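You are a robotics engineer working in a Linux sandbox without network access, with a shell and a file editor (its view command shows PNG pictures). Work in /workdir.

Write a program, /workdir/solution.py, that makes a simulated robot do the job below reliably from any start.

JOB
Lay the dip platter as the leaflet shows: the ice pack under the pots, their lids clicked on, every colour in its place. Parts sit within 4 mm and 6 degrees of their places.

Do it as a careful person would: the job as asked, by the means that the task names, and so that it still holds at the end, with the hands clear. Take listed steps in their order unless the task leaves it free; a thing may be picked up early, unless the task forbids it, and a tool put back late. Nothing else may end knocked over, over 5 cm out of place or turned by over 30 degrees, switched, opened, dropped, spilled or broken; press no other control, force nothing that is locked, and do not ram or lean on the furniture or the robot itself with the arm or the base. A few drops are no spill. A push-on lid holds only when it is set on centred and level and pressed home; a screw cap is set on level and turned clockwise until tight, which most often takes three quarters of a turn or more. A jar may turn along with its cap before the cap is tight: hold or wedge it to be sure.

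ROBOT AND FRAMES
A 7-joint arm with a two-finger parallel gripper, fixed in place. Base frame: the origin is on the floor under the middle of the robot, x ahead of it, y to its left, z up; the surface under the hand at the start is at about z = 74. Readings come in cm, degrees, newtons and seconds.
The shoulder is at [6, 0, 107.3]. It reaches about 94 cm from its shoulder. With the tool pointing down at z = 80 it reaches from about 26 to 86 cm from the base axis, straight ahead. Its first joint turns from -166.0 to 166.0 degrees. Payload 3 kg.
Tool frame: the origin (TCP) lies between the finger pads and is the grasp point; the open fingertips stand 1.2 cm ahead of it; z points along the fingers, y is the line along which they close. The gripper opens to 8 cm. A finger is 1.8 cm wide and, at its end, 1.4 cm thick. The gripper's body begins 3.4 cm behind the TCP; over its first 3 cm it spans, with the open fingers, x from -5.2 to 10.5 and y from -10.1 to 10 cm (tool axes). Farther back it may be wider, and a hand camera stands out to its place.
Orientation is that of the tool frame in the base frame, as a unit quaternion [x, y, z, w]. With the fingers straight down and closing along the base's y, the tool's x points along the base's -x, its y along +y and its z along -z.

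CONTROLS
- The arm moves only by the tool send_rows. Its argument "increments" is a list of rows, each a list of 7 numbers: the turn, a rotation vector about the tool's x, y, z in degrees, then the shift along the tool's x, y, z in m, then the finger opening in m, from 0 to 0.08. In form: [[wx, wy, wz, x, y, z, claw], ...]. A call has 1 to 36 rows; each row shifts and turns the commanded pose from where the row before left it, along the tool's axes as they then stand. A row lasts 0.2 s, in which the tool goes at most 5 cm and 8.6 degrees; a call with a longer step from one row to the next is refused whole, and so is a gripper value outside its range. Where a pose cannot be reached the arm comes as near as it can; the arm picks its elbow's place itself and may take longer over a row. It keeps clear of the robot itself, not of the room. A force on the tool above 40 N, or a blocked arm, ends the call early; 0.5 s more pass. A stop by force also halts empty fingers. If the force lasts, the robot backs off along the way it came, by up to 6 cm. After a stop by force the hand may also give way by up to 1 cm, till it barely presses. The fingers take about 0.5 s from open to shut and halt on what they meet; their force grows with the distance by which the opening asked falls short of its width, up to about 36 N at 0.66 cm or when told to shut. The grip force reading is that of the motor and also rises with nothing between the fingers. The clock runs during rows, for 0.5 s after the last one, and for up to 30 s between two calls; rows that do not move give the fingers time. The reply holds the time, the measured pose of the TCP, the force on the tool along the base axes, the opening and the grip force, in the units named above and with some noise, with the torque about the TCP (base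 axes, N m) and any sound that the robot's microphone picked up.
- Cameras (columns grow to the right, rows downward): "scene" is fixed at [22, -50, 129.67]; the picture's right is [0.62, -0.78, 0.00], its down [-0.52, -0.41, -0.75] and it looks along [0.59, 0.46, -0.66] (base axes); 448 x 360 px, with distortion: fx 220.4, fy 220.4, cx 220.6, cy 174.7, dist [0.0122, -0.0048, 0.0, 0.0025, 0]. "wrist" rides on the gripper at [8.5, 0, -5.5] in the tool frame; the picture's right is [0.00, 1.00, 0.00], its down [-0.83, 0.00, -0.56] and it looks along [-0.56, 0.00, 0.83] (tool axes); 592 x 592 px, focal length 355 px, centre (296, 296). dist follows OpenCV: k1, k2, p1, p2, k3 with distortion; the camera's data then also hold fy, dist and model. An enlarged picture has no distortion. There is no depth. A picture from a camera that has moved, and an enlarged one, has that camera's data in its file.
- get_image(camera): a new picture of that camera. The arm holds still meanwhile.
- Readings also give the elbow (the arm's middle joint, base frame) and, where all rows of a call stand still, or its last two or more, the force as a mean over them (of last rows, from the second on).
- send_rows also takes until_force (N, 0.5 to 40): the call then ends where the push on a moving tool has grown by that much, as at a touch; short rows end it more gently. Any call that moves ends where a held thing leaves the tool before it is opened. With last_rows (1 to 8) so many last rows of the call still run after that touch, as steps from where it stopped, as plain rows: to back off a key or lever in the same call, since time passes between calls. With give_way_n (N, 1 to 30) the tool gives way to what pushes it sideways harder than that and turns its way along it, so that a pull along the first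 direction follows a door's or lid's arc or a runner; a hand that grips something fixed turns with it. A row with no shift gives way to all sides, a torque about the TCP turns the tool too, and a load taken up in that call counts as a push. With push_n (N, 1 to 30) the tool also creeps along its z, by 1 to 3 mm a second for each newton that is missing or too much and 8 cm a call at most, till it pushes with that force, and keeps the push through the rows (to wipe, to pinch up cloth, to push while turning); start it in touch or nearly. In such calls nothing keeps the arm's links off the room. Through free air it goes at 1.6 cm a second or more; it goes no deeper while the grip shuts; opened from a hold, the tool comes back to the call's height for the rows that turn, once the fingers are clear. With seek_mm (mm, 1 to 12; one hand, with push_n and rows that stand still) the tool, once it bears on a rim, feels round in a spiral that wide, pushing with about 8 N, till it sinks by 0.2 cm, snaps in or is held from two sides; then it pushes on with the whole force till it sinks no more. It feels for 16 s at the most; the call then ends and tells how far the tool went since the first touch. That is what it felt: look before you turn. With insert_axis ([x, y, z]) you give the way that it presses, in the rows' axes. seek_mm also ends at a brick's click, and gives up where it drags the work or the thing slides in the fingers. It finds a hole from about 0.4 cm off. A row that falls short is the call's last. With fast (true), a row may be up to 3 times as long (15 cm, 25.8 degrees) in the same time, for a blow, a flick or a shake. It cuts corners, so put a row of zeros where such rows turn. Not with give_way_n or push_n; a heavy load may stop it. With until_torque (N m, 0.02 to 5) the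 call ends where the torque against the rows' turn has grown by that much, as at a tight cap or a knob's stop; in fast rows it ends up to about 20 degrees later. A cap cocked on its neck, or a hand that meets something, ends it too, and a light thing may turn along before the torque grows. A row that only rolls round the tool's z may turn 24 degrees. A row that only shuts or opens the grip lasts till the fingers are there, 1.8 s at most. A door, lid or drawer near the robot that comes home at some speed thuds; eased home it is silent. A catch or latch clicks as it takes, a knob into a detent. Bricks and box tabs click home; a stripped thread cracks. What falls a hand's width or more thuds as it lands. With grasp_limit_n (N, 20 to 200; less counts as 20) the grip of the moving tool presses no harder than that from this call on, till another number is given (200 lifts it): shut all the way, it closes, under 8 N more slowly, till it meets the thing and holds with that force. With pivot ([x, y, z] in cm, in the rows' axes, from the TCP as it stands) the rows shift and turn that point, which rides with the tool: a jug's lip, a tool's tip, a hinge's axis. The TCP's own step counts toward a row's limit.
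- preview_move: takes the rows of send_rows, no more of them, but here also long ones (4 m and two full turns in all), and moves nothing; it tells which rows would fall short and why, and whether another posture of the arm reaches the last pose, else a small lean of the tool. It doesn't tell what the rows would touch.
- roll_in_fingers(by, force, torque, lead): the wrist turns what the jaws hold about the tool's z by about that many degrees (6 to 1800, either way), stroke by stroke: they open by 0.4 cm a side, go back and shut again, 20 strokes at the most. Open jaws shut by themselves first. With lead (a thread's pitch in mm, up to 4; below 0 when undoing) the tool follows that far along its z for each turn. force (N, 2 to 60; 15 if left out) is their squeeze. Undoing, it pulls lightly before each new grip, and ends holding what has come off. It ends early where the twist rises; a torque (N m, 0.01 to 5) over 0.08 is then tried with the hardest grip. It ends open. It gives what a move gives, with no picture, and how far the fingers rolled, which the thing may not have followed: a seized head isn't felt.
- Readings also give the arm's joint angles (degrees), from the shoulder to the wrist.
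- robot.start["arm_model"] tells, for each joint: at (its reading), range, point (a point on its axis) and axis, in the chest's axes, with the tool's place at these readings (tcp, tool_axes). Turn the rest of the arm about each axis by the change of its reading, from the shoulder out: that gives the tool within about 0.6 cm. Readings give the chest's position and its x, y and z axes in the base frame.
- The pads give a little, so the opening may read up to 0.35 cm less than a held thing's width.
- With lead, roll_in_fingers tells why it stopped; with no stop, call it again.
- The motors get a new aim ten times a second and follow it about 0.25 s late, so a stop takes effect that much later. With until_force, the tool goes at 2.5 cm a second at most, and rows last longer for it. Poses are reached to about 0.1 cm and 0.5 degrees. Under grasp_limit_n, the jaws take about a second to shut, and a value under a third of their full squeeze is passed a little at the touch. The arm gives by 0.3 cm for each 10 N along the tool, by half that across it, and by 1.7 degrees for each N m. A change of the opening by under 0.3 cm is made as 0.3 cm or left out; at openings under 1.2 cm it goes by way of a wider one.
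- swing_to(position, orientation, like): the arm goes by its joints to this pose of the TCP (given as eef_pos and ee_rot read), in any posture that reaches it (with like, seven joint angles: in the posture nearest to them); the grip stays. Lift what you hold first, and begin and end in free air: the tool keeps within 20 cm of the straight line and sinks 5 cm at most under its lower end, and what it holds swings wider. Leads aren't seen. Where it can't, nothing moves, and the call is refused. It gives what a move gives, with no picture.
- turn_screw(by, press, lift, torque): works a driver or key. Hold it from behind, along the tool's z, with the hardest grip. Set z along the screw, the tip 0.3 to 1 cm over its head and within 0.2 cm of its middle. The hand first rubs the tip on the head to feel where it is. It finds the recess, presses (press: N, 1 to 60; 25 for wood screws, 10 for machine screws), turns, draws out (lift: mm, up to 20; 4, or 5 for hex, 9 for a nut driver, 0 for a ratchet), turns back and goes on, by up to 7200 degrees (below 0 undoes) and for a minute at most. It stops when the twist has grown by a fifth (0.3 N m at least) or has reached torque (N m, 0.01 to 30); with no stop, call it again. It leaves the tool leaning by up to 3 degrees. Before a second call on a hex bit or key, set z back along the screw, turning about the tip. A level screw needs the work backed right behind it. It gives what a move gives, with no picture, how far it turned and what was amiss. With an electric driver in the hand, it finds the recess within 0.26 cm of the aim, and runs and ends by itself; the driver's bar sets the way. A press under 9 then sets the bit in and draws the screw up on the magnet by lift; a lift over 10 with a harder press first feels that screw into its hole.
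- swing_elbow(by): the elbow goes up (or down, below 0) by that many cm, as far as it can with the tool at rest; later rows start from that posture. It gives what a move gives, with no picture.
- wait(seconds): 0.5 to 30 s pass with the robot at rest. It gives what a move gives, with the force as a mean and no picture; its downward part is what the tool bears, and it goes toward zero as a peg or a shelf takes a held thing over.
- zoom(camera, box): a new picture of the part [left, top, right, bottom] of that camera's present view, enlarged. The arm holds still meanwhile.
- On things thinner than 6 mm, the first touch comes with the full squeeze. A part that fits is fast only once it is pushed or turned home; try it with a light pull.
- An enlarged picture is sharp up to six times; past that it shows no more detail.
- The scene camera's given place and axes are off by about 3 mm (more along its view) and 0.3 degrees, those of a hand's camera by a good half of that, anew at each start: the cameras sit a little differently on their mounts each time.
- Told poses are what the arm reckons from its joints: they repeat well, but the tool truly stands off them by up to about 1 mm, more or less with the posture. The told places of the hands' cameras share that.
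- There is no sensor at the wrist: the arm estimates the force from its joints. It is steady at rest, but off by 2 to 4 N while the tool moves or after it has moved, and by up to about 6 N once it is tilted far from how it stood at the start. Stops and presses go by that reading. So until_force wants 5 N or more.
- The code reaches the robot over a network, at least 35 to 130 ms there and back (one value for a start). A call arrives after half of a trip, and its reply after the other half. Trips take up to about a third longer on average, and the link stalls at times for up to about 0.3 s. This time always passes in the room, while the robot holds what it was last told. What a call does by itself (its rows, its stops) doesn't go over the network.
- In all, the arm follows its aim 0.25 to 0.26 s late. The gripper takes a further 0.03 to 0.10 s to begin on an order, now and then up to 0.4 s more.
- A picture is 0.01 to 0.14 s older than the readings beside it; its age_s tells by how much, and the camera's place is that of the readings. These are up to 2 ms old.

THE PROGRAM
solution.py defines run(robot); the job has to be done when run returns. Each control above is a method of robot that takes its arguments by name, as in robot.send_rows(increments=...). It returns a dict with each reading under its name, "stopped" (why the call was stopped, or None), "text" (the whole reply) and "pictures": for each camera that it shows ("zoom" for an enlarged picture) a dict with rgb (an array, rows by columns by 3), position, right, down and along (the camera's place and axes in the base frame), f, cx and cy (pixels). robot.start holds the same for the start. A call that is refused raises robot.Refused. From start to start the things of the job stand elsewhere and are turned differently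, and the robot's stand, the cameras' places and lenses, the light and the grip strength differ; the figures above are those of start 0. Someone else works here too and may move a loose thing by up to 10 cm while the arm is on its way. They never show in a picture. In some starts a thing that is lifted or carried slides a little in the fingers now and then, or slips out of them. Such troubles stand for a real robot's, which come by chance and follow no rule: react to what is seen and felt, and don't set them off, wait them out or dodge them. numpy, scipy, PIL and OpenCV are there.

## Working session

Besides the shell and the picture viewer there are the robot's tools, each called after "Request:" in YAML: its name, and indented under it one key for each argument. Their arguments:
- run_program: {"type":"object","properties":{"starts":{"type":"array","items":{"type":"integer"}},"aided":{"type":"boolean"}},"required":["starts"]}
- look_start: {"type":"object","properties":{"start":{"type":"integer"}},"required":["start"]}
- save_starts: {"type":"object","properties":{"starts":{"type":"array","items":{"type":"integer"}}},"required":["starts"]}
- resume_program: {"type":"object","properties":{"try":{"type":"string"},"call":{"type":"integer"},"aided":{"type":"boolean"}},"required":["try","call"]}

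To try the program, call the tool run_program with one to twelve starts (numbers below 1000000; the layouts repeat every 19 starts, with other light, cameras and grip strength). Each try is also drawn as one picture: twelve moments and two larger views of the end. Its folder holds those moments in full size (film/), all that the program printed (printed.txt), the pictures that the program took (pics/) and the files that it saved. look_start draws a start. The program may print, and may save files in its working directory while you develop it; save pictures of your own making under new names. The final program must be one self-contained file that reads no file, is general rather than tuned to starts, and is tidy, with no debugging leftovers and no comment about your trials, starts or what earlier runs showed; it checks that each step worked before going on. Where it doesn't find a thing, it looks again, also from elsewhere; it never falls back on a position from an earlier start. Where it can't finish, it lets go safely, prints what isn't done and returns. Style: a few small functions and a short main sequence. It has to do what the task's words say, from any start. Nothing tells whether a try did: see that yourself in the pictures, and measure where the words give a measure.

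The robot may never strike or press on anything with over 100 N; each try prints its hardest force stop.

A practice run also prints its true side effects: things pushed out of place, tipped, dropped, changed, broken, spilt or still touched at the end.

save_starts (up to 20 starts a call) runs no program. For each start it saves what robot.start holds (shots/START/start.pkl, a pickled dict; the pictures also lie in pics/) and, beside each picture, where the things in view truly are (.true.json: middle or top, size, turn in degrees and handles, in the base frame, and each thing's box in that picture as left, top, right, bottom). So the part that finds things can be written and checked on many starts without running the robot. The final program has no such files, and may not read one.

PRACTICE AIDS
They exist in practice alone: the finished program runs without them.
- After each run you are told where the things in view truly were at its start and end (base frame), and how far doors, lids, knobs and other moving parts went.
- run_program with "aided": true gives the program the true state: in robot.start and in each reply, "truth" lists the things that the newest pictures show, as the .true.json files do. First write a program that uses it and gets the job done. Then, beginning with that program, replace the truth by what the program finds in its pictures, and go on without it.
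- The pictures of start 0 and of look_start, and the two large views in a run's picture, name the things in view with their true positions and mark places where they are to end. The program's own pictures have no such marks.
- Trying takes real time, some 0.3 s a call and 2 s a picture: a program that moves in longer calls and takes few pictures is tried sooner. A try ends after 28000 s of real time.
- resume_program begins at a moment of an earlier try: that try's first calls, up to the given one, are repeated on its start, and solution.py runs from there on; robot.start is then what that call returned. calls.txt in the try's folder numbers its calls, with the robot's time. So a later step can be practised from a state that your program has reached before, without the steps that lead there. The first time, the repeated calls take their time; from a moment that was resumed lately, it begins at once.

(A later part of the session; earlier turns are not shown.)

```bash
cd /workdir && cat src/30_vision.py src/40_world.py
```

```text
# ---------------------------------------------------------------- pictures

RANDOM = np.random.default_rng(0)
MODEL_ERROR = 0.06      # how true the models' edges are, in cm


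def camera_of(picture):
    return pose(picture["position"], np.column_stack([picture[key] for key in ("right", "down", "along")]))


class View:
    """A picture of the hand's camera, with the camera's pose and the hand that shows in it."""

    def __init__(self, picture, camera, tool, opening, gain=1):
        self.rgb, self.glare = cv2.GaussianBlur(picture["rgb"] * np.float32(gain), (0, 0), 0.8), 255 * np.float32(np.min(gain))
        self.focal, self.centre = picture["f"], np.array([picture["cx"], picture["cy"]]) - 0.5
        self.camera, self.hand = camera, Thing("hand", fingers_shape(round(opening, 1)), tool)
        self.fresh = np.ones(self.rgb.shape[:2], bool)      # where edges are not accounted for

    def project(self, points):
        local = carry(inv(self.camera), points)
        return self.centre + self.focal * local[..., :2] / np.maximum(local[..., 2:], 0.01)

    def read(self, image, pixels):
        """The image's values at these pixels; zero outside it."""
        u, v = np.moveaxis(np.clip(pixels + 0.5, 0, np.array(image.shape[1::-1]) - 1).astype(int), -1, 0)
        return image[v, u]

    def hidden(self, points, things, margin=0.12):
        hidden = np.zeros(len(points), bool)
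        for thing in things:
            back = inv(thing.pose)
            hidden |= thing.shape.hides(carry(back, self.camera[:3, 3]), carry(back, points), margin)
        return hidden

    def since(self, before, ground):
        """The same view with what an earlier one from that place shows too blanked out: its edges, its wood and its white."""
        square = self.camera[:3, 3] + self.camera[:3, 2] * (ground - self.camera[2, 3]) / self.camera[2, 2] + 8 * circle(4)
        warp = cv2.getPerspectiveTransform(np.float32(before.project(square)), np.float32(self.project(square)))
        old, seen = (cv2.warpPerspective(image, warp, self.free.shape[::-1]) for image in (before.detail, np.uint8(before.free)))
        high, low = cv2.dilate(old, np.ones((5, 5))), cv2.erode(old, np.ones((5, 5)))
        differs = (np.maximum(self.detail - high, low - self.detail) - 0.1 * (high - low)).max(2) > 0.02
        new = (cv2.blur(np.float32(differs), (7, 7)) > 0.12) | (seen == 0)
        view = copy(self)
        view.fresh = new | ((high - low).max(2) < 0.05)
        view.colours = self.colours & (new[..., None] | [name not in ("wood", "white") for name in COLOURS])
        return view

    def without(self, known, covered):
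        """The same view with the edges of the known things and what is behind them blanked out, and the covered things wholly."""
        fresh, depth = np.uint8(self.fresh), np.full((148, 148), 1000.0)
        for thing in known:
            points, ways, _, _ = edges_in_view(self, thing, [])
            cv2.polylines(fresh, self.project(points[:, None] + 0.5 * np.stack([ways, -ways], 1)).round().astype(np.int32), False, 0, 4)
            points = carry(thing.pose, thing.shape.surface[::2])
            cells = np.clip(self.project(points) * 148 / self.free.shape[::-1], 0, 147).astype(int)
            np.minimum.at(depth, (cells[:, 1], cells[:, 0]), norm(points - self.camera[:3, 3], axis=1))
        free = self.free.astype(np.uint8)
        for thing in covered:
            points = carry(thing.pose, thing.shape.surface[::7])
            points = points[carry(inv(self.camera), points)[:, 2] > 2]
            if len(points):
                cv2.fillConvexPoly(free, cv2.convexHull(self.project(points).astype(np.int32)), 0)
        view = copy(self)
        view.free, view.fresh, view.grain, view.colours = free > 0, fresh > 0, self.grain * fresh, self.colours
        view.depth = free * cv2.resize(cv2.morphologyEx(depth, cv2.MORPH_OPEN, np.ones((3, 3))), free.shape[::-1], interpolation=cv2.INTER_NEAREST)
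        return view

    @cached_property
    def free(self):
        """Where the picture shows something other than the fingers."""
        size = self.rgb.shape[1::-1]
        pixels = grid((0, 0, 1), (size[0], size[1], 1), (148, 148, 1))
        far = carry(self.camera, 30 * (pixels - (*self.centre, 0)) / (self.focal, self.focal, 1))
        free = np.pad(~self.hidden(far, [self.hand]).reshape(148, 148)[1:-1, 1:-1], 1)
        return cv2.resize(free.astype(np.uint8), size, interpolation=cv2.INTER_NEAREST) > 0

    @cached_property
    def depth(self):
        """How far one sees at each pixel, at the most."""
        return 1000.0 * self.free

    @cached_property
    def detail(self):
        """The picture without light and shade."""
        shaded = np.log(self.rgb + 10)
        return shaded - cv2.GaussianBlur(shaded, (0, 0), 4)

    @cached_property
    def grain(self):
        """The way of the edges around each pixel, as a complex number of twice its angle."""
        slope = (cv2.Sobel(self.rgb, -1, 0, 1) - 1j * cv2.Sobel(self.rgb, -1, 1, 0)) / 8
        square = (slope ** 2).sum(2)
        real, imaginary, power = (cv2.GaussianBlur(part, (0, 0), 2.0) for part in (square.real, square.imag, (abs(slope) ** 2).sum(2)))
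        return (real + 1j * imaginary) / (power + 15)

    @cached_property
    def colours(self):
        """For each pixel and each of COLOURS, whether the pixel has it."""
        hue, saturation, value = np.split(cv2.cvtColor(np.minimum(self.rgb, self.glare), cv2.COLOR_RGB2HSV), 3, axis=2)
        saturation += 0.25 * (saturation > 0.15) * (np.median(self.rgb, 2, keepdims=True) > self.glare)      # glare washes colours out
        middle, wide, least, most, dark = np.array(list(COLOURS.values()), np.float32).T
        return (abs((hue - middle + 180) % 360 - 180) <= wide) & (least <= saturation) & (saturation <= most) & (value >= dark)


def colour_share(skin, poses, views):
    """For each pose, the share of the skin that shows in its own colour."""
    points, normals, colour = np.hsplit(skin, [3, 6])
    good, seen = 0, 0.2 * len(points)
    for view in views:
        eyes = np.einsum("ni,nij->nj", view.camera[:3, 3] - poses[:, :3, 3], poses[:, :3, :3])
        pixels = view.project(points @ poses[:, :3, :3].transpose(0, 2, 1) + poses[:, None, :3, 3])
        shows = (view.read(view.depth, pixels) > norm(eyes[:, None] - points, axis=2) - 1.5) & (eyes @ normals.T >= dot(points, normals))
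        matches = view.read(view.colours, pixels)[:, np.arange(len(points)), colour[:, 0].astype(int)]
        good, seen = good + (shows & matches).sum(1), seen + shows.sum(1)
    return good / seen


def edge_share(shape, poses, views):
    """For each pose, how well the pictures' edges run along the shape's."""
    chosen = np.linspace(0, len(shape.edges) - 1, 110).astype(int)
    good, seen = 0, 15
    for view in views:
        eyes = np.einsum("ni,nij->nj", view.camera[:3, 3] - poses[:, :3, 3], poses[:, :3, :3])
        points, ways, shows, _ = shape.outline(eyes, chosen)
        pixels, ahead = (view.project(p @ poses[:, :3, :3].transpose(0, 2, 1) + poses[:, None, :3, 3]) for p in (points, points + 0.05 * ways))
        shows &= view.read(view.depth, pixels) > norm(eyes[:, None] - points, axis=2) - 1.5
        way = unit(ahead - pixels) @ (1, -1j)
        good, seen = good + (shows * (view.read(view.grain, pixels) * way ** 2).real).sum(1), seen + shows.sum(1)
    return good / seen


def scatter(poses, spread, count):
    """So many poses strewn around the given ones."""
    poses = np.array(poses)[np.arange(count) % len(poses)]
    steps = RANDOM.normal(size=(count, 6)) * spread
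    poses[:, :3, 3] += steps[:, :3]
    poses[:, :3, :3] = turn(steps[:, 3:]) @ poses[:, :3, :3]
    return poses


def likely_poses(shape, guesses, views, spread, relief=None):
    """Climbs from the best of many guessed poses to the few that suit the pictures best; they rest on the relief."""
    def resting(poses):
        if relief:
            poses[:, 2, 3] += relief.rise(poses, feelers)[:, 0]
        return poses

    def contrast(poses):
        perched = np.clip((poses @ middle)[:, 2, 3] - relief.ground - 4, 0, 5) if relief else 0
        return colour_share(shape.skin, poses, views) * (1 - 0.6 * colour_share(shape.halo, poses, views)) * (1 - 0.1 * perched)

    def merit(poses):
        return contrast(poses) * (0.3 + edge_share(shape, poses, views))

    middle, feelers = pose(shape.surface.mean(0)), RANDOM.choice(shape.surface, 70)
    shares = np.concatenate([contrast(resting(part)) for part in np.array_split(guesses, len(guesses) // 5000 + 1)])
    poses = guesses[np.argsort(-shares)[:min(12000, 1500 + (shares > 0.6 * shares.max()).sum())]]
    merits = np.concatenate([merit(part) for part in np.array_split(poses, 4)])
    for keep, scale in (200, 1.0), (120, 0.8), (80, 0.6), (60, 0.4), (50, 0.3), (40, 0.2):
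        best = np.argsort(-merits)[:keep]
        tried = np.concatenate([poses[best], resting(scatter(poses[best] @ middle, scale * spread, 9 * keep) @ inv(middle))])
        merits = merit(tried).reshape(10, keep)
        poses, merits = tried[merits.argmax(0) * keep + np.arange(keep)], merits.max(0)
    distinct = []
    for at in poses[np.argsort(-merits)]:
        if all(gap(at @ middle, other @ middle)[0] > 0.8 for other in distinct):
            distinct.append(at)
    return distinct[:5]


def edges_in_view(view, thing, others):
    """The thing's edge points that the view shows, their ways along and out, and their share of all that face it."""
    eye, axes = carry(inv(thing.pose), view.camera[:3, 3]), thing.pose[:3, :3]
    points, ways, facing, outward = thing.shape.outline(eye)
    facing &= ~thing.shape.hides(eye, points, -0.05)
    points = carry(thing.pose, points)
    shows = facing & (abs(view.project(points) / view.rgb.shape[1::-1] - 0.5) < 0.49).all(1)
    shows[shows] = ~view.hidden(points[shows], others) & view.read(view.fresh, view.project(points[shows]))
    return points[shows], ways[shows] @ axes.T, outward[shows] @ axes.T, shows.sum() / max(facing.sum(), 1)


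def edge_marks(view, thing, others, frame, reach):
    """For the thing's edge points in view: how a step in frame moves them across the edge (pixels),
    and the offsets and strengths of the nearby edges in the picture."""
    points, ways, outward, _ = edges_in_view(view, thing, others)
    if not len(points):
        return np.zeros((0, 14))
    pixels = view.project(points)
    along = unit(view.project(points + 0.01 * ways) - pixels)
    across = along[:, ::-1] * (1, -1)
    side = np.sign(dot(view.project(points + 0.01 * outward) - pixels, across))[:, None]
    by_shift = np.column_stack([dot(view.project(points + 0.01 * axis) - pixels, across) / 0.01 for axis in frame[:3, :3].T])
    by_turn = np.radians(np.cross(carry(inv(frame), points), by_shift))
    span = min(reach * norm(by_shift, axis=1).mean(), 40) + 3
    offsets = np.arange(-span, span, 0.34)
    strip = (pixels[:, None] + offsets[:, None] * across[:, None]).astype(np.float32)
    profile = sum(cv2.remap(view.rgb, strip + np.float32(k * along[:, None]), None, cv2.INTER_CUBIC, borderMode=cv2.BORDER_REPLICATE) for k in (-2, 0, 2)) / 3
    slope = norm(profile[:, 4:] - profile[:, :-4], axis=2)
    peaks = (slope[:, 1:-1] * (slope[:, 1:-1] >= slope[:, 2:]) * (slope[:, 1:-1] > slope[:, :-2])) ** 2
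    peaks *= view.read(view.fresh, strip[:, 3:-3]) / (peaks + 60)
    if thing.shape.plain:
        own = view.colours[..., int(thing.shape.skin[0, 6])]
        inside, outside = (view.read(own, strip[:, 3:-3] + k * (side * across)[:, None]) for k in (-2.5, 2.5))
        bounding = peaks * (inside & ~outside)
        peaks = np.where(bounding.max(1, keepdims=True) > 0.3, np.maximum(bounding, 0.15 * peaks), peaks)
    strongest = np.argsort(-peaks, axis=1)[:, :4]
    blur = np.maximum(MODEL_ERROR * norm(by_shift, axis=1, keepdims=True), 1)
    return np.hstack([np.hstack([by_shift, by_turn, offsets[3:-3][strongest]]) / blur, np.take_along_axis(peaks, strongest, 1)])


def best_step(marks, spread, so_far, starts, widest):
    """The step that lays most edge points on edges of the picture, and the share that then lie on one;
    in that share, few edges that run one way count as much as many that run another."""
    moves, offsets, strengths = np.hsplit(marks, [6, 10])
    steps = RANDOM.normal(size=(starts, 6)) * spread * np.linspace(0, 1, starts)[:, None]
    for width in np.geomspace(widest, 1.0, 9):
        miss = offsets - (steps @ moves.T)[..., None]
        near = strengths * np.exp(-0.5 * (miss / width) ** 2)
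        total = near.sum(2) + 0.1
        stiffness = (moves.T * (1 - 0.1 / total)[:, None]) @ moves + np.diag((2 * width / spread) ** 2)
        pull = ((near * miss).sum(2) / total) @ moves - (steps + so_far) * (2 * width / spread) ** 2
        steps += np.linalg.solve(stiffness, pull[..., None])[..., 0]
    best = np.argmax(np.log(total).sum(1) - 2 * (((steps + so_far) / spread) ** 2).sum(1))
    ways = unit(moves[:, :3])
    weights = dot(ways @ inv(ways.T @ ways + (4 + len(ways) / 12) * np.eye(3)), ways)
    return steps[best], near[best].max(1) @ weights / max(weights.sum(), 1.6)


def fit(thing, views, others, spread, frame=None):
    """The thing's pose near the present one that suits the pictures' edges best, and how well.
    spread is how far it may be off, in the axes of frame."""
    frame = pose(thing.pose[:3, 3]) if frame is None else frame
    spread, total = np.array(spread, float), np.zeros(6)
    moved = Thing(thing.name, thing.shape, thing.pose)
    reach = 2.5 * spread[:3].max() + 4 * np.radians(spread[3:].max())
    for scale, starts, widest in (1, 120, 4.0), (0.25, 1, 2.0), (0.1, 1, 1.2):
        marks = np.vstack([edge_marks(view, moved, others + [view.hand] * (thing.name != "fingers"), frame, scale * reach) for view in views])
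        if len(marks) < 8:
            return thing.pose, 0.0
        step, share = best_step(marks, spread, total, starts, widest)
        total += step
        moved.pose = frame @ nudged(pose(), total) @ inv(frame) @ thing.pose
    return moved.pose, share


# ---------------------------------------------------------------- what is known of the table

class Relief:
    """How high the things stand, as maps in which they are grown sideways by each of MARGINS."""
    MARGINS, CELL = (0, 0.1, 0.3, 0.6, 1.4), 0.1
    CORNER, SIZE = np.array([-50, -65]), np.array([900, 1300])

    def __init__(self, station, things):
        self.back, self.ground = inv(station), station[2, 3]
        points = carry(self.back, np.vstack([carry(thing.pose, thing.shape.surface) for thing in things]))
        heights = np.zeros(self.SIZE, np.float32)
        np.maximum.at(heights, self.cells(points), points[:, 2].astype(np.float32))
        heights = cv2.morphologyEx(heights, cv2.MORPH_CLOSE, np.ones((3, 3)))
        brushes = [cv2.getStructuringElement(cv2.MORPH_ELLIPSE, (round(2 * margin / self.CELL) + 1,) * 2) for margin in self.MARGINS]
        self.maps = np.dstack([cv2.dilate(heights, brush) for brush in brushes])

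    def cells(self, points):
        return tuple(np.moveaxis(np.clip((points[..., :2] - self.CORNER) / self.CELL + 0.5, 0, self.SIZE - 1).astype(int), -1, 0))

    def rise(self, poses, points):
        """How far each pose must rise for its points to clear everything, for each margin."""
        poses = (self.back @ poses).astype(np.float32)
        points = np.float32(points) @ poses[:, :3, :3].transpose(0, 2, 1) + poses[:, None, :3, 3]
        return (self.maps[self.cells(points)] - points[..., 2:]).max(1)


def strewn(station, low, high, count, rest=flat()):
    """Guessed poses all over a region of the table."""
    poses = np.tile(rest, (count, 1, 1))
    poses[:, :3, :3] = turn(np.outer(RANDOM.uniform(0, 360, count), EZ)) @ poses[:, :3, :3]
    poses[:, :2, 3] += RANDOM.uniform(low, high, (count, 2))
    return station @ poses


def judged(thing, at, views, others, spread):
    """The fitted pose near at, and how surely the thing is there."""
    at, share = fit(Thing(thing.name, thing.shape, at), views, others, spread)
    return at, share * min(1, 0.5 + colour_share(thing.shape.skin, at[None], views)[0])


def best_pose(thing, guesses, views, others, relief=None):
    """The pose near any of the guesses that suits the pictures best, and how surely."""
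    wobble = thing.kind.wobble
    found = []
    for at in likely_poses(thing.shape, guesses, views, np.array([1, 1, 0.4, wobble, wobble, 6]), relief):
        found.append(judged(thing, at, views, others, (0.6, 0.6, 0.3, 0.3 + wobble, 0.3 + wobble, 3)))
    return max(found, key=lambda pair: pair[1])


class Table:
    """The things on the table, where they were last seen."""
    SURE = 0.36

    def __init__(self):
        self.boards, self.platter = Thing("boards", boards_shape()), Thing("platter", platter_shape())
        self.leaflet, self.parts = Thing("leaflet", leaflet_shape()), make_parts()
        self.loose = sum(self.parts.values(), [])
        self.things = [self.boards, self.platter, self.leaflet, *self.loose]
        self.first_views, self.first_finds = [], []     # how it all looked at the start

    def others(self, *without):
        return [thing for thing in self.things if thing.pose is not None and thing not in without]

    def relief(self, *without):
        return Relief(self.boards.pose, self.others(*without))

    def floor_under(self, points):
        """The height of the table, the board or the platter's floor there."""
        table, raised = self.boards.pose[2, 3], False
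        for thing in [thing for thing in (self.boards, self.platter) if thing.pose is not None]:
            inside = carry(inv(thing.pose), np.atleast_2d(points) * (1, 1, 0) + (table + 0.4) * EZ)
            raised |= thing.shape.hides(inside, inside, 0)
        return table + 0.8 * raised

    def guesses(self, thing):
        """Lots of guessed poses, in a batch for each way that the thing can lie."""
        station = self.boards.pose
        if thing is self.platter:
            yield scatter([station], (5, 5, 0, 0, 0, 12), 5000)
        elif thing is self.leaflet:
            yield scatter([station @ pose((15, 0, 0.1), turn(-60 * EY))], (4, 7, 0, 0, 0, 10), 5000)
        else:
            middle = pose(thing.shape.surface.mean(0))
            for rest, tumble in [(rest, 0) for rest in thing.kind.rests] + [(thing.kind.rests[-1], 1)]:
                poses = scatter(strewn(station, (-42, -46), (22, 46), 90000, rest @ middle), tumble * np.array([0, 0, 0, 30, 30, 0]), 90000)
                if thing.pose is not None:
                    poses[::2, :2, 3] = (thing.pose @ middle)[:2, 3] + RANDOM.normal(size=(45000, 2)) * RANDOM.choice((2.5, 7, 7), (45000, 1))
                yield poses @ inv(middle)

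    def search(self, thing, views):
        """Looks for the thing in its stands and in its place, then all over these views."""
        def rank(find):
            at, sure = find
            return sure - 0.12 * sum(gap(at, doubt)[0] < 2 for doubt in thing.doubts) - min(0.002 * gap(at, self.at_rest(thing, at)[0])[1], 0.06)

        def news(view):
            for old in self.first_views:
                if thing in self.loose and (gap(old.camera, view.camera) < 2).all():
                    return view.since(old.without([], [find for find in self.first_finds if find.name == thing.name]), self.boards.pose[2, 3] + 1)
            return view

        others = self.others(thing, *thing.riders)
        blanked = [news(view).without(others, [other for other in others if other is self.leaflet or other.name == thing.name]) for view in views]
        homes = [self.boards.pose @ seat for seat in thing.kind.seats] + ([thing.goal, thing.pose] if thing.base else [])
        found = [(at, sure + 0.05) for at, sure in (judged(thing, home, blanked, others, (0.3, 0.3, 0.1, 1, 1, 2)) for home in homes)]
        for guesses in self.guesses(thing):
            if max(map(rank, found), default=0) < (0.8 if self.first_views else 0.62):
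                found.append(best_pose(thing, guesses, blanked, others, thing in self.loose and self.relief(thing, *thing.riders)))
        return any(self.settle(thing, at, views) for at, sure in sorted(found, key=rank, reverse=True) if sure > self.SURE + 0.1)

    def confirm(self, thing, views, spread=0.35):
        """Whether the thing is about where it was; refines its pose."""
        tilt = 1 + thing.kind.wobble / 2
        at, sure = judged(thing, thing.pose, views, self.others(thing), (spread, spread, spread, tilt, tilt, 8 * spread))
        return sure > self.SURE and self.settle(thing, at, views)

    def at_rest(self, thing, at):
        """The nearest pose in which the thing lies level on the ground, and the least height at which it may be as it is."""
        rest = max((rest @ twin for rest, twin in product(thing.kind.rests, thing.kind.twins)), key=lambda rest: at[2, :3] @ rest[2, :3])
        middle, points = pose(carry(at, thing.shape.surface.mean(0))), carry(at, thing.shape.surface[::5])
        floors = self.floor_under(points) if thing.kind.grips else np.full(len(points), self.boards.pose[2, 3])
        level = nudged(middle, np.r_[0, 0, 0, np.degrees(np.cross(at[:3, :3] @ rest[2, :3], EZ))]) @ inv(middle) @ at
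        level[2, 3] = np.median(floors) + rest[2, 3]
        return level, at[2, 3] + (floors - points[:, 2]).max()

    def settle(self, thing, at, views):
        """Takes the thing to stand in its stand or lie level on what is under it, unless the pictures speak against that.
        False if it would hang in the air."""
        middle = pose(thing.shape.surface.mean(0))
        sight = (views[-1].camera - at @ middle)[:3, 3]
        level, lowest = self.at_rest(thing, at)
        options = [(shifted(at, sight / sight[2] * max(0, lowest - at[2, 3])), thing.kind.wobble / 3 + 0.1, 1.5, 0)]
        for height in [level[2, 3]] + ([thing.goal[2, 3]] if thing.base and gap(at, thing.goal)[0] < 4 else []):
            start = shifted(level, (height - level[2, 3]) * EZ)
            sink = ((start - at) @ middle)[2, 3]
            if gap(start, at)[1] < 14 and abs(sink) < 1.3:
                options.append((shifted(start, sight * (1, 1, 0) / sight[2] * sink), 0.01, 1.5, 0.12))
        for seat in thing.kind.seats:
            if gap(self.boards.pose @ seat @ middle, at @ middle)[0] < 2:
                options.append((self.boards.pose @ seat, 0.01, 0.3, 0.2))
        others = self.others(thing)
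        fitted = [(*judged(thing, start, views, others, (0.2, 0.2, 0.01 + lean / 20, lean, lean, yaw)), bonus) for start, lean, yaw, bonus in options]
        at = max(fitted, key=lambda option: option[1] + option[2])[0]
        if thing.kind.rolls:
            at = at @ middle @ pose(axes=turn(-np.degrees(np.arctan2(at[2, 1], at[2, 2])) * EX)) @ inv(middle)
        if self.relief(thing).rise(at[None], thing.shape.surface[::5])[0, 2] < -0.8:
            return False
        thing.move_to(min((at @ twin for twin in thing.kind.twins), key=lambda at: gap(at, thing.goal)[1]) if thing.base else at)
        return True

    def refresh(self, views, but=None):
        """Brings the poses of the things that these views should show up to date; gives those that are gone."""
        gone = []
        for thing in self.others(self.boards, but):
            if max(edges_in_view(view, thing, [view.hand, *self.others(thing)])[-1] for view in views) > 0.4:
                if not (self.confirm(thing, views) or self.search(thing, views)):
                    gone.append(thing)
        return gone
```

```bash
cd /workdir && cat src/50_arm.py src/60_survey.py; cat hooks.py drops.py build.sh
```

```text
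# ---------------------------------------------------------------- the arm

SHOULDER = np.array([6, 0, 107.3])


class Setback(Exception):
    """A step did not work."""


def tool_at(x, y, z, heading, lean_x=0.0, lean_y=0.0):
    return pose((x, y, z), turn((lean_x, lean_y, 0)) @ turn(heading * EZ) @ DOWN)


def wrist_turn(tools):
    """How far the hand is turned from facing away from the robot, and that bearing."""
    bearing = np.degrees(np.arctan2(tools[..., 1, 3], tools[..., 0, 3]))
    heading = np.degrees(np.arctan2(-tools[..., 1, 0] - tools[..., 0, 1], tools[..., 1, 1] - tools[..., 0, 0]))
    return (heading - bearing + 135) % 360 - 135, bearing


def stance(tool):
    """The arguments of tool_at for this pose; between two of them the wrist stays within its range."""
    heading = sum(wrist_turn(tool))
    return np.r_[tool[:3, 3], heading, between(tool_at(0, 0, 0, heading), tool)[3:5]]


def strain(tools):
    """How awkward each pose is for the arm; infinite where it is out of reach."""
    fingers = tools[:, :3, 2]
    flange = tools[:, :3, 3] - 20.7 * fingers - SHOULDER
    reach = np.hypot(dot(flange, fingers), norm(np.cross(flange, fingers), axis=1) - 8.8)
    lean, (twist, _) = np.degrees(np.arccos(np.clip(-fingers[:, 2], -1, 1))), wrist_turn(tools)
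    cost = (lean / 14) ** 2 + (twist / 150) ** 2 + 2 * np.maximum(reach - 68.5, 0)
    return np.where((30 < reach) & (reach < 70.3) & (lean < 58) & (-100 < twist) & (twist < 192), cost, np.inf)


def within_reach(tool):
    """The pose, drawn in towards the robot if it is too far off."""
    while np.isinf(strain(tool[None])[0]) and norm(tool[:2, 3]) > 60:
        tool = shifted(tool, -0.5 * unit(tool[:3, 3] * (1, 1, 0)))
    return tool


def hand_points(opening):
    return np.vstack([fingers_shape(round(opening, 1)).surface, palm_shape().surface])


class Arm:
    def __init__(self, robot):
        self.robot, self.opening, self.load, self.heard = robot, 8.0, None, ""
        self.note(robot.start)
        self.aim = self.pose
        self.mount = inv(self.pose) @ camera_of(robot.start["pictures"]["wrist"])
        self.camera_fix, self.gain = pose(), 1.0

    def note(self, reply):
        self.pose = pose(reply["eef_pos"], Rotation.from_quat(reply["ee_rot"]).as_matrix())
        self.width, self.force = reply["width"], np.array(reply["wrist_force"])
        self.heard += str(reply.get("heard") or "")

    def follow(self, path, **options):
        """Runs through the poses, one to a row. False if a force stopped it."""
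        steps = [(between(a, b).reshape(2, 3) @ a[:3, :3]) for a, b in zip([self.aim, *path], path)]
        rows = [[*swing, *shift / 100, self.opening / 100] for shift, swing in steps]
        for first in range(0, len(rows), 36):
            reply = self.robot.send_rows(increments=np.array(rows[first:first + 36]).tolist(), **options)
            self.note(reply)
            self.aim = self.pose if reply["stopped"] or "push_n" in options else path[first:first + 36][-1]
            if self.load and (self.width < 0.5 * self.load.width or "left the tool" in str(reply["stopped"])):
                self.load.part.pose, self.load = self.pose @ self.load.pose, None
                raise Setback("it slipped out of the fingers")
            if reply["stopped"]:
                return False
        return True

    def move(self, goal, step=4.0):
        """Goes straight to goal, easing in and out."""
        a, b = stance(self.aim), stance(goal)
        count = int(1.5 * max(norm(b[:3] - a[:3]) / step, norm(b[3:] - a[3:]) / 7.5)) + 2
        shares = np.linspace(0, 1, count + 1)[1:]
        if not self.follow([tool_at(*(a + (b - a) * share)) for share in shares ** 2 * (3 - 2 * shares)]):
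            raise Setback("the hand met something")
        if (gap(self.pose, goal) > (0.8, 4)).any():
            self.aim = self.pose
            raise Setback("the arm fell short")

    def move_exactly(self, goal):
        self.move(goal, 1.5)
        for _ in range(2):
            if (gap(self.pose, goal) > (0.04, 0.3)).any():
                self.follow([nudged(self.aim, between(self.pose, goal))] * 2)

    def lower(self, depth, step=0.25):
        """Goes down by depth or until it touches; tells how much of the way is left."""
        count, floor = int(depth / step) + 1, self.pose[2, 3] - depth
        self.follow([shifted(self.aim, -depth * (k + 1) / count * EZ) for k in range(count)], until_force=6)
        return self.pose[2, 3] - floor

    def feel_in(self):
        """Feels round for the way down where the held part bears on a rim; tells how far it sank."""
        height = self.pose[2, 3]
        self.follow([self.aim] * 2, push_n=9, seek_mm=4, insert_axis=(-self.aim[2, :3]).tolist())
        return height - self.pose[2, 3]

    def lift(self, height):
        self.move(within_reach(shifted(self.aim, height * EZ)), 1.5)

    def grip(self, opening, **options):
        self.opening = opening
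        self.follow([self.aim], **options)

    def travel(self, goal, relief, floor=6.5):
        """Goes up, across and down to goal, just high enough to clear everything and to keep so far over the table."""
        a, b = stance(self.aim), stance(goal)
        points = hand_points(max(self.width, self.opening))
        if self.load:
            points = np.vstack([points, carry(self.load.pose, self.load.part.shape.surface[::3])])
        way = np.array([tool_at(*at) for at in np.linspace(a, b, 40)])
        height = max((way[:, 2, 3] + relief.rise(way, points)[:, -1]).max() + 1.5, relief.ground + floor - (way[:, 2, :3] @ points.T).min())
        for at in a, b:
            self.move(within_reach(tool_at(*at[:2], max(height, at[2]), *at[3:])))
        if height > b[2]:
            self.move(goal, 2.0)

    def picture(self):
        self.note(self.robot.wait(seconds=0.5))
        self.aim = self.pose
        return self.robot.get_image(camera="wrist")["pictures"]["wrist"]

    def view_of(self, picture):
        camera = camera_of(picture)
        return View(picture, camera @ self.camera_fix, camera @ inv(self.mount), self.width, self.gain)

    def look(self):
        return self.view_of(self.picture())

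    def pose_to_see(self, point, distance, axes):
        """The pose with these axes from which the camera looks at the point."""
        return pose(point - axes @ carry(self.mount, distance * EZ), axes)


# ---------------------------------------------------------------- looking the table over

VANTAGES = [(-24, 24, 36, -25, 0), (-1, 30, 32, -12, 0), (0, 0, 30, -12, 0),      # x, y, distance, lean, heading
            (11, 0, 30, -20, 80), (2, -30, 34, -12, 0), (-21, -28, 36, -25, 0)]


def calibrate(arm, pictures):
    """Corrects the camera's given place by where the fingers show."""
    fixes = []
    for view in map(arm.view_of, pictures):
        seen, _ = fit(Thing("fingers", finger_edges(arm.width), view.hand.pose), [view], [], [0.2] * 3 + [0.1] * 3, view.camera)
        fixes.append(between(pose(), inv(view.camera) @ view.hand.pose @ inv(seen) @ view.camera))
    arm.camera_fix = arm.camera_fix @ nudged(pose(), np.median(fixes, 0))


def find_boards(arm, table):
    """Finds the grey boards from high up, and takes the white balance from them."""
    boards, pictures = table.boards, []
    arm.lift(114 - arm.pose[2, 3])
    for bearings in (-40, 5, 50), (75, 28, -18, -65):
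        for bearing in bearings:
            arm.move(flat(6, yaw=bearing) @ tool_at(44, 0, 116, 0, 0, 8))
            pictures.append(arm.picture())
        calibrate(arm, pictures)
        views = [arm.view_of(picture) for picture in pictures]
        guesses = strewn(flat(z=74), (15, -70), (90, 80), 200000)
        boards.pose, sure = best_pose(boards, guesses[dot(guesses[:, :2, 0], unit(guesses[:, :2, 3])) > 0.6], views, [])
        if sure > 0.45:
            boards.pose = flat(*boards.pose[:3, 3], yaw_of(boards.pose))
            grey = carry(boards.pose, boards.shape.skin[boards.shape.skin[:, 6] == 0, :3])
            samples = [view.read(view.rgb, view.project(grey))[view.read(view.free, view.project(grey))] for view in views]
            arm.gain = BOARD_GREY / np.median(np.vstack(samples), 0)
            return [arm.view_of(picture) for picture in pictures]
    raise Setback("the boards were not found")


def look_from(arm, table, point, distance, lean, heading=0):
    """A view of a point that is given in the boards' frame."""
    station = table.boards.pose
    tool = arm.pose_to_see(carry(station, point), distance, (station @ tool_at(0, 0, 0, heading) @ pose(axes=turn(-lean * EY)))[:3, :3])
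    with suppress(Setback):
        arm.travel(within_reach(tool), table.relief())
    return arm.look()


def survey(arm, table, things, views=()):
    """Finds these things, looking again from other sides for those that do not show."""
    views = list(views)
    for aside in 0, 35, -35:
        arm.grip(8.0)
        new = [look_from(arm, table, (x, y, 2), distance, lean, heading + aside) for x, y, distance, lean, heading in VANTAGES]
        table.boards.pose, _ = fit(table.boards, new[1:], table.others(table.boards), (0.5, 0.5, 0.3, 0.01, 0.01, 0.6))
        things = [thing for thing in things if not table.search(thing, views[-2:] + new)]
        views += new
        if not things:
            return views
    raise Setback(f"the {things[0].name} was not found")


def best_order(view, leaflet, things, spots, size):
    """The things in the order in which their colours show at these spots of the leaflet's drawing."""
    def colour_at(points):
        return view.read(view.rgb, view.project(carry(leaflet.pose, DRAWING + DRAWING_SCALE * points))).mean(0)

    paper = colour_at(np.vstack([grid((-8, y, 0), (8, y, 0), (9, 1, 1)) for y in (-17, 17)]))
    patches = np.float32([[colour_at(spot + grid(-size, size, (7, 7, 1))) / paper for spot in spots]])
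    hue, saturation, _ = cv2.cvtColor(patches, cv2.COLOR_RGB2HSV)[0].T
    known = np.array([list(COLOURS.values())[int(thing.shape.skin[-1, 6])] for thing in things])
    miss = abs(saturation * np.exp(1j * np.radians(hue)) - (known[:, 2:4].mean(1) * np.exp(1j * np.radians(known[:, 0])))[:, None]) ** 2
    order = min(permutations(range(len(things))), key=lambda order: miss[order, range(len(spots))].sum())
    return [things[k] for k in order]


def read_leaflet(arm, table):
    """Gives every part its place, the coloured ones as the leaflet's view from above has them."""
    leaflet, platter, parts = table.leaflet, table.platter, table.parts
    for heading in 0, 20, -20:
        view = look_from(arm, table, carry(inv(table.boards.pose) @ leaflet.pose, DRAWING), 28, 15, heading)
        if table.confirm(leaflet, [view]) or table.search(leaflet, [view]):
            break
    else:
        raise Setback("the leaflet could not be read")
    holes, lanes = grid((0, -8.8, 0), (0, 8.8, 0), (1, 3, 1)), grid((-4.6, -10.56, 0.8), (-4.6, 10.56, 0.8), (1, 5, 1))
    parts["pots"] = best_order(view, leaflet, parts["pots"], holes + 5 * EX, np.array([1, 1, 0]))
    parts["bundles"] = best_order(view, leaflet, parts["bundles"], lanes * (1, 1, 0), np.array([2.5, 1, 0]))
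    holder, = parts["holder"]
    places = {
        "ice": [(platter, flat(5, 0, 0.8))], "holder": [(platter, flat(5, 0, 4))],
        "pots": [(holder, pose(hole - 1.4 * EZ)) for hole in holes], "lids": [(pot, flat(z=4.45)) for pot in parts["pots"]],
        "spoons": [(holder, flat(0, y, -1.4)) for y in (4.4, -4.4)], "dividers": [(platter, flat(-4.6, y, 0.8, 90)) for y in SLOTS],
        "bundles": [(platter, pose(lane)) for lane in lanes],
    }
    for sort in parts:
        for part, (base, place) in zip(parts[sort], places[sort]):
            part.base, part.place = base, place
            base.fitting.append(part)


# ================= DEV HOOKS =================
import pickle as _pk, time as _tm, traceback as _tb
np.set_printoptions(precision=2, suppress=True, linewidth=200)
_D = dict(n=0, truth=[], arm=None, table=None, t0=_tm.time(), calls=0, clock=0)
_LOG = []
def _log(*a): _LOG.append('%3d c%d t%.0f ' % (_D['n'], _D['calls'], _D['clock']) + ' '.join(str(x) for x in a))
def _tname(t): return {'dip spoon':'spoon','white divider':'divider','clear pot lid':'lid','red pepper bundle':'pepper bundle','white radish bundle':'radish bundle','baby corn bundle':'corn bundle','bamboo platter':'platter'}.get(t['name'], t['name'].replace(' dip', ''))
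_H = {'platter':4.8,'ice pack':1.8,'pot holder':2.8,'lid':1.4,'spoon':11.2,'divider':2.8}
def _err(thing, at=None):
    at = thing.pose if at is None else at
    c = [t for t in _D['truth'] if _tname(t) == thing.name]
    if not c or at is None: return ''
    mid = carry(at, (0, 0, _H.get(thing.name, 5.2 if 'pot' in thing.name else 3.45) / 2)); t = min(c, key=lambda t: norm(mid - t['centre']))
    if norm(mid - t['centre']) > 4: return '(true far %s)' % np.array(t['centre'])
    S = _D['table'].boards.pose
    return 'ERR %s yaw %.1f tilt %.0f/%.0f' % ((mid - t['centre']) @ S[:3, :3], (yaw_of(at) - t['yaw'] - 90 + 90) % 180 - 90, np.degrees(np.arccos(min(1, at[2, 2]))), t['tilt'])
def _st(at): return None if at is None else (inv(_D['table'].boards.pose) @ at)[:3, 3]
class _Robot:
    def __init__(s, r): s.r, s.start, s.Refused = r, r.start, r.Refused
    def __getattr__(s, k):
        def call(**kw):
            rep = getattr(s.r, k)(**kw); _D['calls'] += 1; _D['clock'] = rep.get('clock', _D['clock'])
            _D['text'] = rep.get('text', '')
            if k == 'get_image': _D['truth'] = rep.get('truth', [])
            if rep.get('stopped') or rep.get('heard'): _log('   ', k, str(rep.get('stopped'))[:50], rep.get('heard'), 'F', rep.get('wrist_force'), 'w', rep.get('width'), _st(pose(rep['eef_pos'])) if _D['table'].boards.pose is not None else '')
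            return rep
        return call
def _wrap(owner, name, after=None, before=None):
    f = getattr(owner, name) if owner else globals()[name]
    def g(*a, **k):
        if before: before(*a, **k)
        try: r = f(*a, **k)
        except Setback as e:
            _log('  !!', name, e); raise
        if after: after(r, *a, **k)
        return r
    setattr(owner, name, g) if owner else globals().__setitem__(name, g)
def _pic(r, arm):
    _D['n'] += 1; t = _D['table']
    _pk.dump(dict(pic={k: v for k, v in r.items() if k != 'rgb'}, jpg=cv2.imencode('.png', r['rgb'])[1], fix=arm.camera_fix, mount=arm.mount, gain=arm.gain, width=arm.width, truth=_D['truth'],
                  poses=[x.pose for x in t.things], places=[(x.base and t.things.index(x.base), x.place) for x in t.things], load=arm.load and (t.things.index(arm.load.part), arm.load.pose, None)), open('v%03d.pkl' % _D['n'], 'wb'))
_wrap(Arm, 'picture', _pic)
_wrap(Arm, '__init__', lambda r, a, *k: _D.update(arm=a))
_wrap(Table, '__init__', lambda r, t: _D.update(table=t))
_wrap(None, 'judged', lambda r, *a: _D['js'].append(round(float(r[1]), 2)))
_D['js'] = []
def _js(): j = _D['js'][-8:]; _D['js'] = []; return j
_wrap(Table, 'search', lambda r, t, th, v: _log('search', th.name, r, _js(), _st(th.pose), _err(th)))
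_wrap(Table, 'confirm', lambda r, t, th, *a: _log('confirm', th.name, r, _js(), _st(th.pose), _err(th), 'off %.2f %.1f' % tuple(misplacement(th)) if th.base and misplacement(th)[0] < 3 else ''))
_wrap(None, 'plan_for', lambda r, t, p, *a, **k: _log('plan', p.name, *(['NONE'] if r is None else ['PARK' if r.spot is not None else '', 'pick', stance(r.grasp)[3:].round(), 'put', stance(r.target)[3:].round(), 'open %.1f' % r.opening])))
_wrap(None, 'in_hand', lambda r, *a: _D['js'].append(round(float(r[1]), 2)))
_wrap(None, 'follow_slide', lambda r, l, v: _log('  inhand', _js()[-6:], 'SLID %s' % between(_D['was'], l.pose) if l.view is v else '', 'w', _D['arm'].width, _err(l.part)), lambda l, v: _D.update(was=l.pose))
_wrap(None, 'fit', lambda r, *a: _D.update(q=r[1]))
_wrap(None, 'go_in', lambda r, a, l, *k: _log('  go_in', r, 'dz %.2f' % (a.pose - l.target)[2, 3]))
_wrap(None, 'rub', lambda r, a, s: _log('  rub', np.array(s)[-1], _st(a.pose), a.force))
_wrap(Arm, 'feel_in', lambda r, a: _log('  FEEL sank %.2f' % r, _D['text'][:160].replace('\n', ' ')))
_wrap(None, 'check', lambda r, a, t, p: _log('CHECK', p.name, 'off %.2f %.1f' % tuple(misplacement(p))))
_wrap(None, 'find_base', lambda r, t, p, v: _log('  base', r, 'q %.2f' % _D['q'], 'vis %.2f' % edges_in_view(v, p.base, [v.hand, *t.others(p.base)])[-1], _st(p.base.pose), _err(p.base)))
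_wrap(Arm, 'lower', lambda r, a, *k: _log('  lower', k, 'left %.2f' % r, 'F', a.force))
_wrap(Arm, 'move_exactly', lambda r, a, g: gap(a.pose, g)[0] > 0.06 and _log('  exact', between(g, a.pose)))
_wrap(None, 'freeing_stroke', lambda r, t, p, *a: _log('STROKE', p.name, r @ t.boards.pose[:3, :3]))
for _n in ('press_on', 'lies_flat', 'recover', 'survey', 'draw_home', 'look_over', 'put_aside'): _wrap(None, _n, None, (lambda n: lambda *a, **k: _log(n))(_n))
_run = run
for _n in ('pick_up', 'put_down', 'hover_over'): _wrap(None, _n)
def run(robot):
    try: _run(_Robot(robot))
    except Exception: print(_tb.format_exc()[-900:]); _log(_tb.format_exc())
    finally:
        print('pics', _D['n'], 'calls', _D['calls'], 'real %.0f' % (_tm.time() - _D['t0']))
        open('log.txt', 'w').write('\n'.join(_LOG) + '\n')

# ---- deliberate drops
_R = np.random.default_rng()
_follow = Arm.follow
def _dfollow(arm, path, **o):
    k = _D.get('count')
    if arm.load and k is not None:
        if k < len(path) and not o:
            _D['count'] = None; part = arm.load.part; part._dropped = getattr(part, '_dropped', 0) + 1
            path = list(path[:k + 2])
            steps = [(between(a, b).reshape(2, 3) @ a[:3, :3]) for a, b in zip([arm.aim, *path], path)]
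            rows = [[*sw, *sh / 100, (0 if i < k else min(arm.width + 0.7, 8)) / 100] for i, (sh, sw) in enumerate(steps)]
            arm.note(arm.robot.send_rows(increments=np.array(rows + [[0] * 6 + rows[-1][-1:]] * 2).tolist())); arm.aim = arm.pose
            _log('DROP', part.name, _st(arm.pose @ arm.load.pose))
            part.pose, arm.load = arm.pose @ arm.load.pose, None
            raise Setback('dropped on purpose')
        _D['count'] = k - len(path)
    return _follow(arm, path, **o)
Arm.follow = _dfollow
def _arm_drop(r, arm, table, load):
    if not getattr(load.part, '_dropped', 0) and _R.random() < _DROP.get(load.part.name.split()[-1], 0): _D['count'] = int(_R.integers(0, 34 if load.part.name == 'spoon' else 22))
_wrap(None, 'pick_up', _arm_drop)
_wrap(None, 'follow_slide', None, lambda *a: _D.update(count=None))
_lay_all, _recover = lay_all, recover
def recover(arm, table, part):
    _D['recs'] = _D.get('recs', 0) + 1
    if _D['recs'] > 9 + 4 * ('bundle' in part.name or part.name == 'divider') or _tm.time() - _D['t0'] > _DROP.get('limit', 6000): raise Setback('too many recoveries')
    _recover(arm, table, part)
_fa = find_again
def find_again(arm, table, part):
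    _D['fa'] = _D.get('fa', 0) + 1
    if _D['fa'] > _D['recs'] + 1: raise Setback('cut')
    return _fa(arm, table, part)
def _try(arm, table, parts):
    _D['recs'] = _D['fa'] = 0
    try: _lay_all(arm, table, parts); return True
    except Setback as e:
        _log('FAILED', e); print('FAILED', e)
        if arm.load or parts[0].name in ('ice pack', 'pot holder') or 'pot' in parts[0].name: raise
def lay_all(arm, table, parts):
    if parts[0].name != 'spoon' or not _DROP.get('cycles'): return _try(arm, table, parts)
    for k, part in enumerate(list(parts)):
        for n in range(_DROP['cycles']):
            if _tm.time() - _D['t0'] > _DROP.get('limit', 6000): break
            part._dropped = 0
            if not _try(arm, table, [part]): break
            _log('RECOVERED', _D['recs'])
            if n + 1 < _DROP['cycles']:
                try: carry_over(arm, table, plan_for(table, part, arm.pose, aside=True)); part.detours = 0; part.misses = []; part.doubts = []
                except Setback: _D['recs'] = _D['fa'] = 0; recover(arm, table, part)
    raise Setback('cycles over')
def look_over(arm, table): return True
#!/bin/sh
cd /workdir; cat src/[0-9]*.py > solution.py
[ "$1" = dev ] && cat hooks.py >> solution.py
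[ -n "$2" ] && { echo "_DROP = dict($2)" >> solution.py; cat drops.py >> solution.py; }
python undefined.py; wc -l solution.py
```

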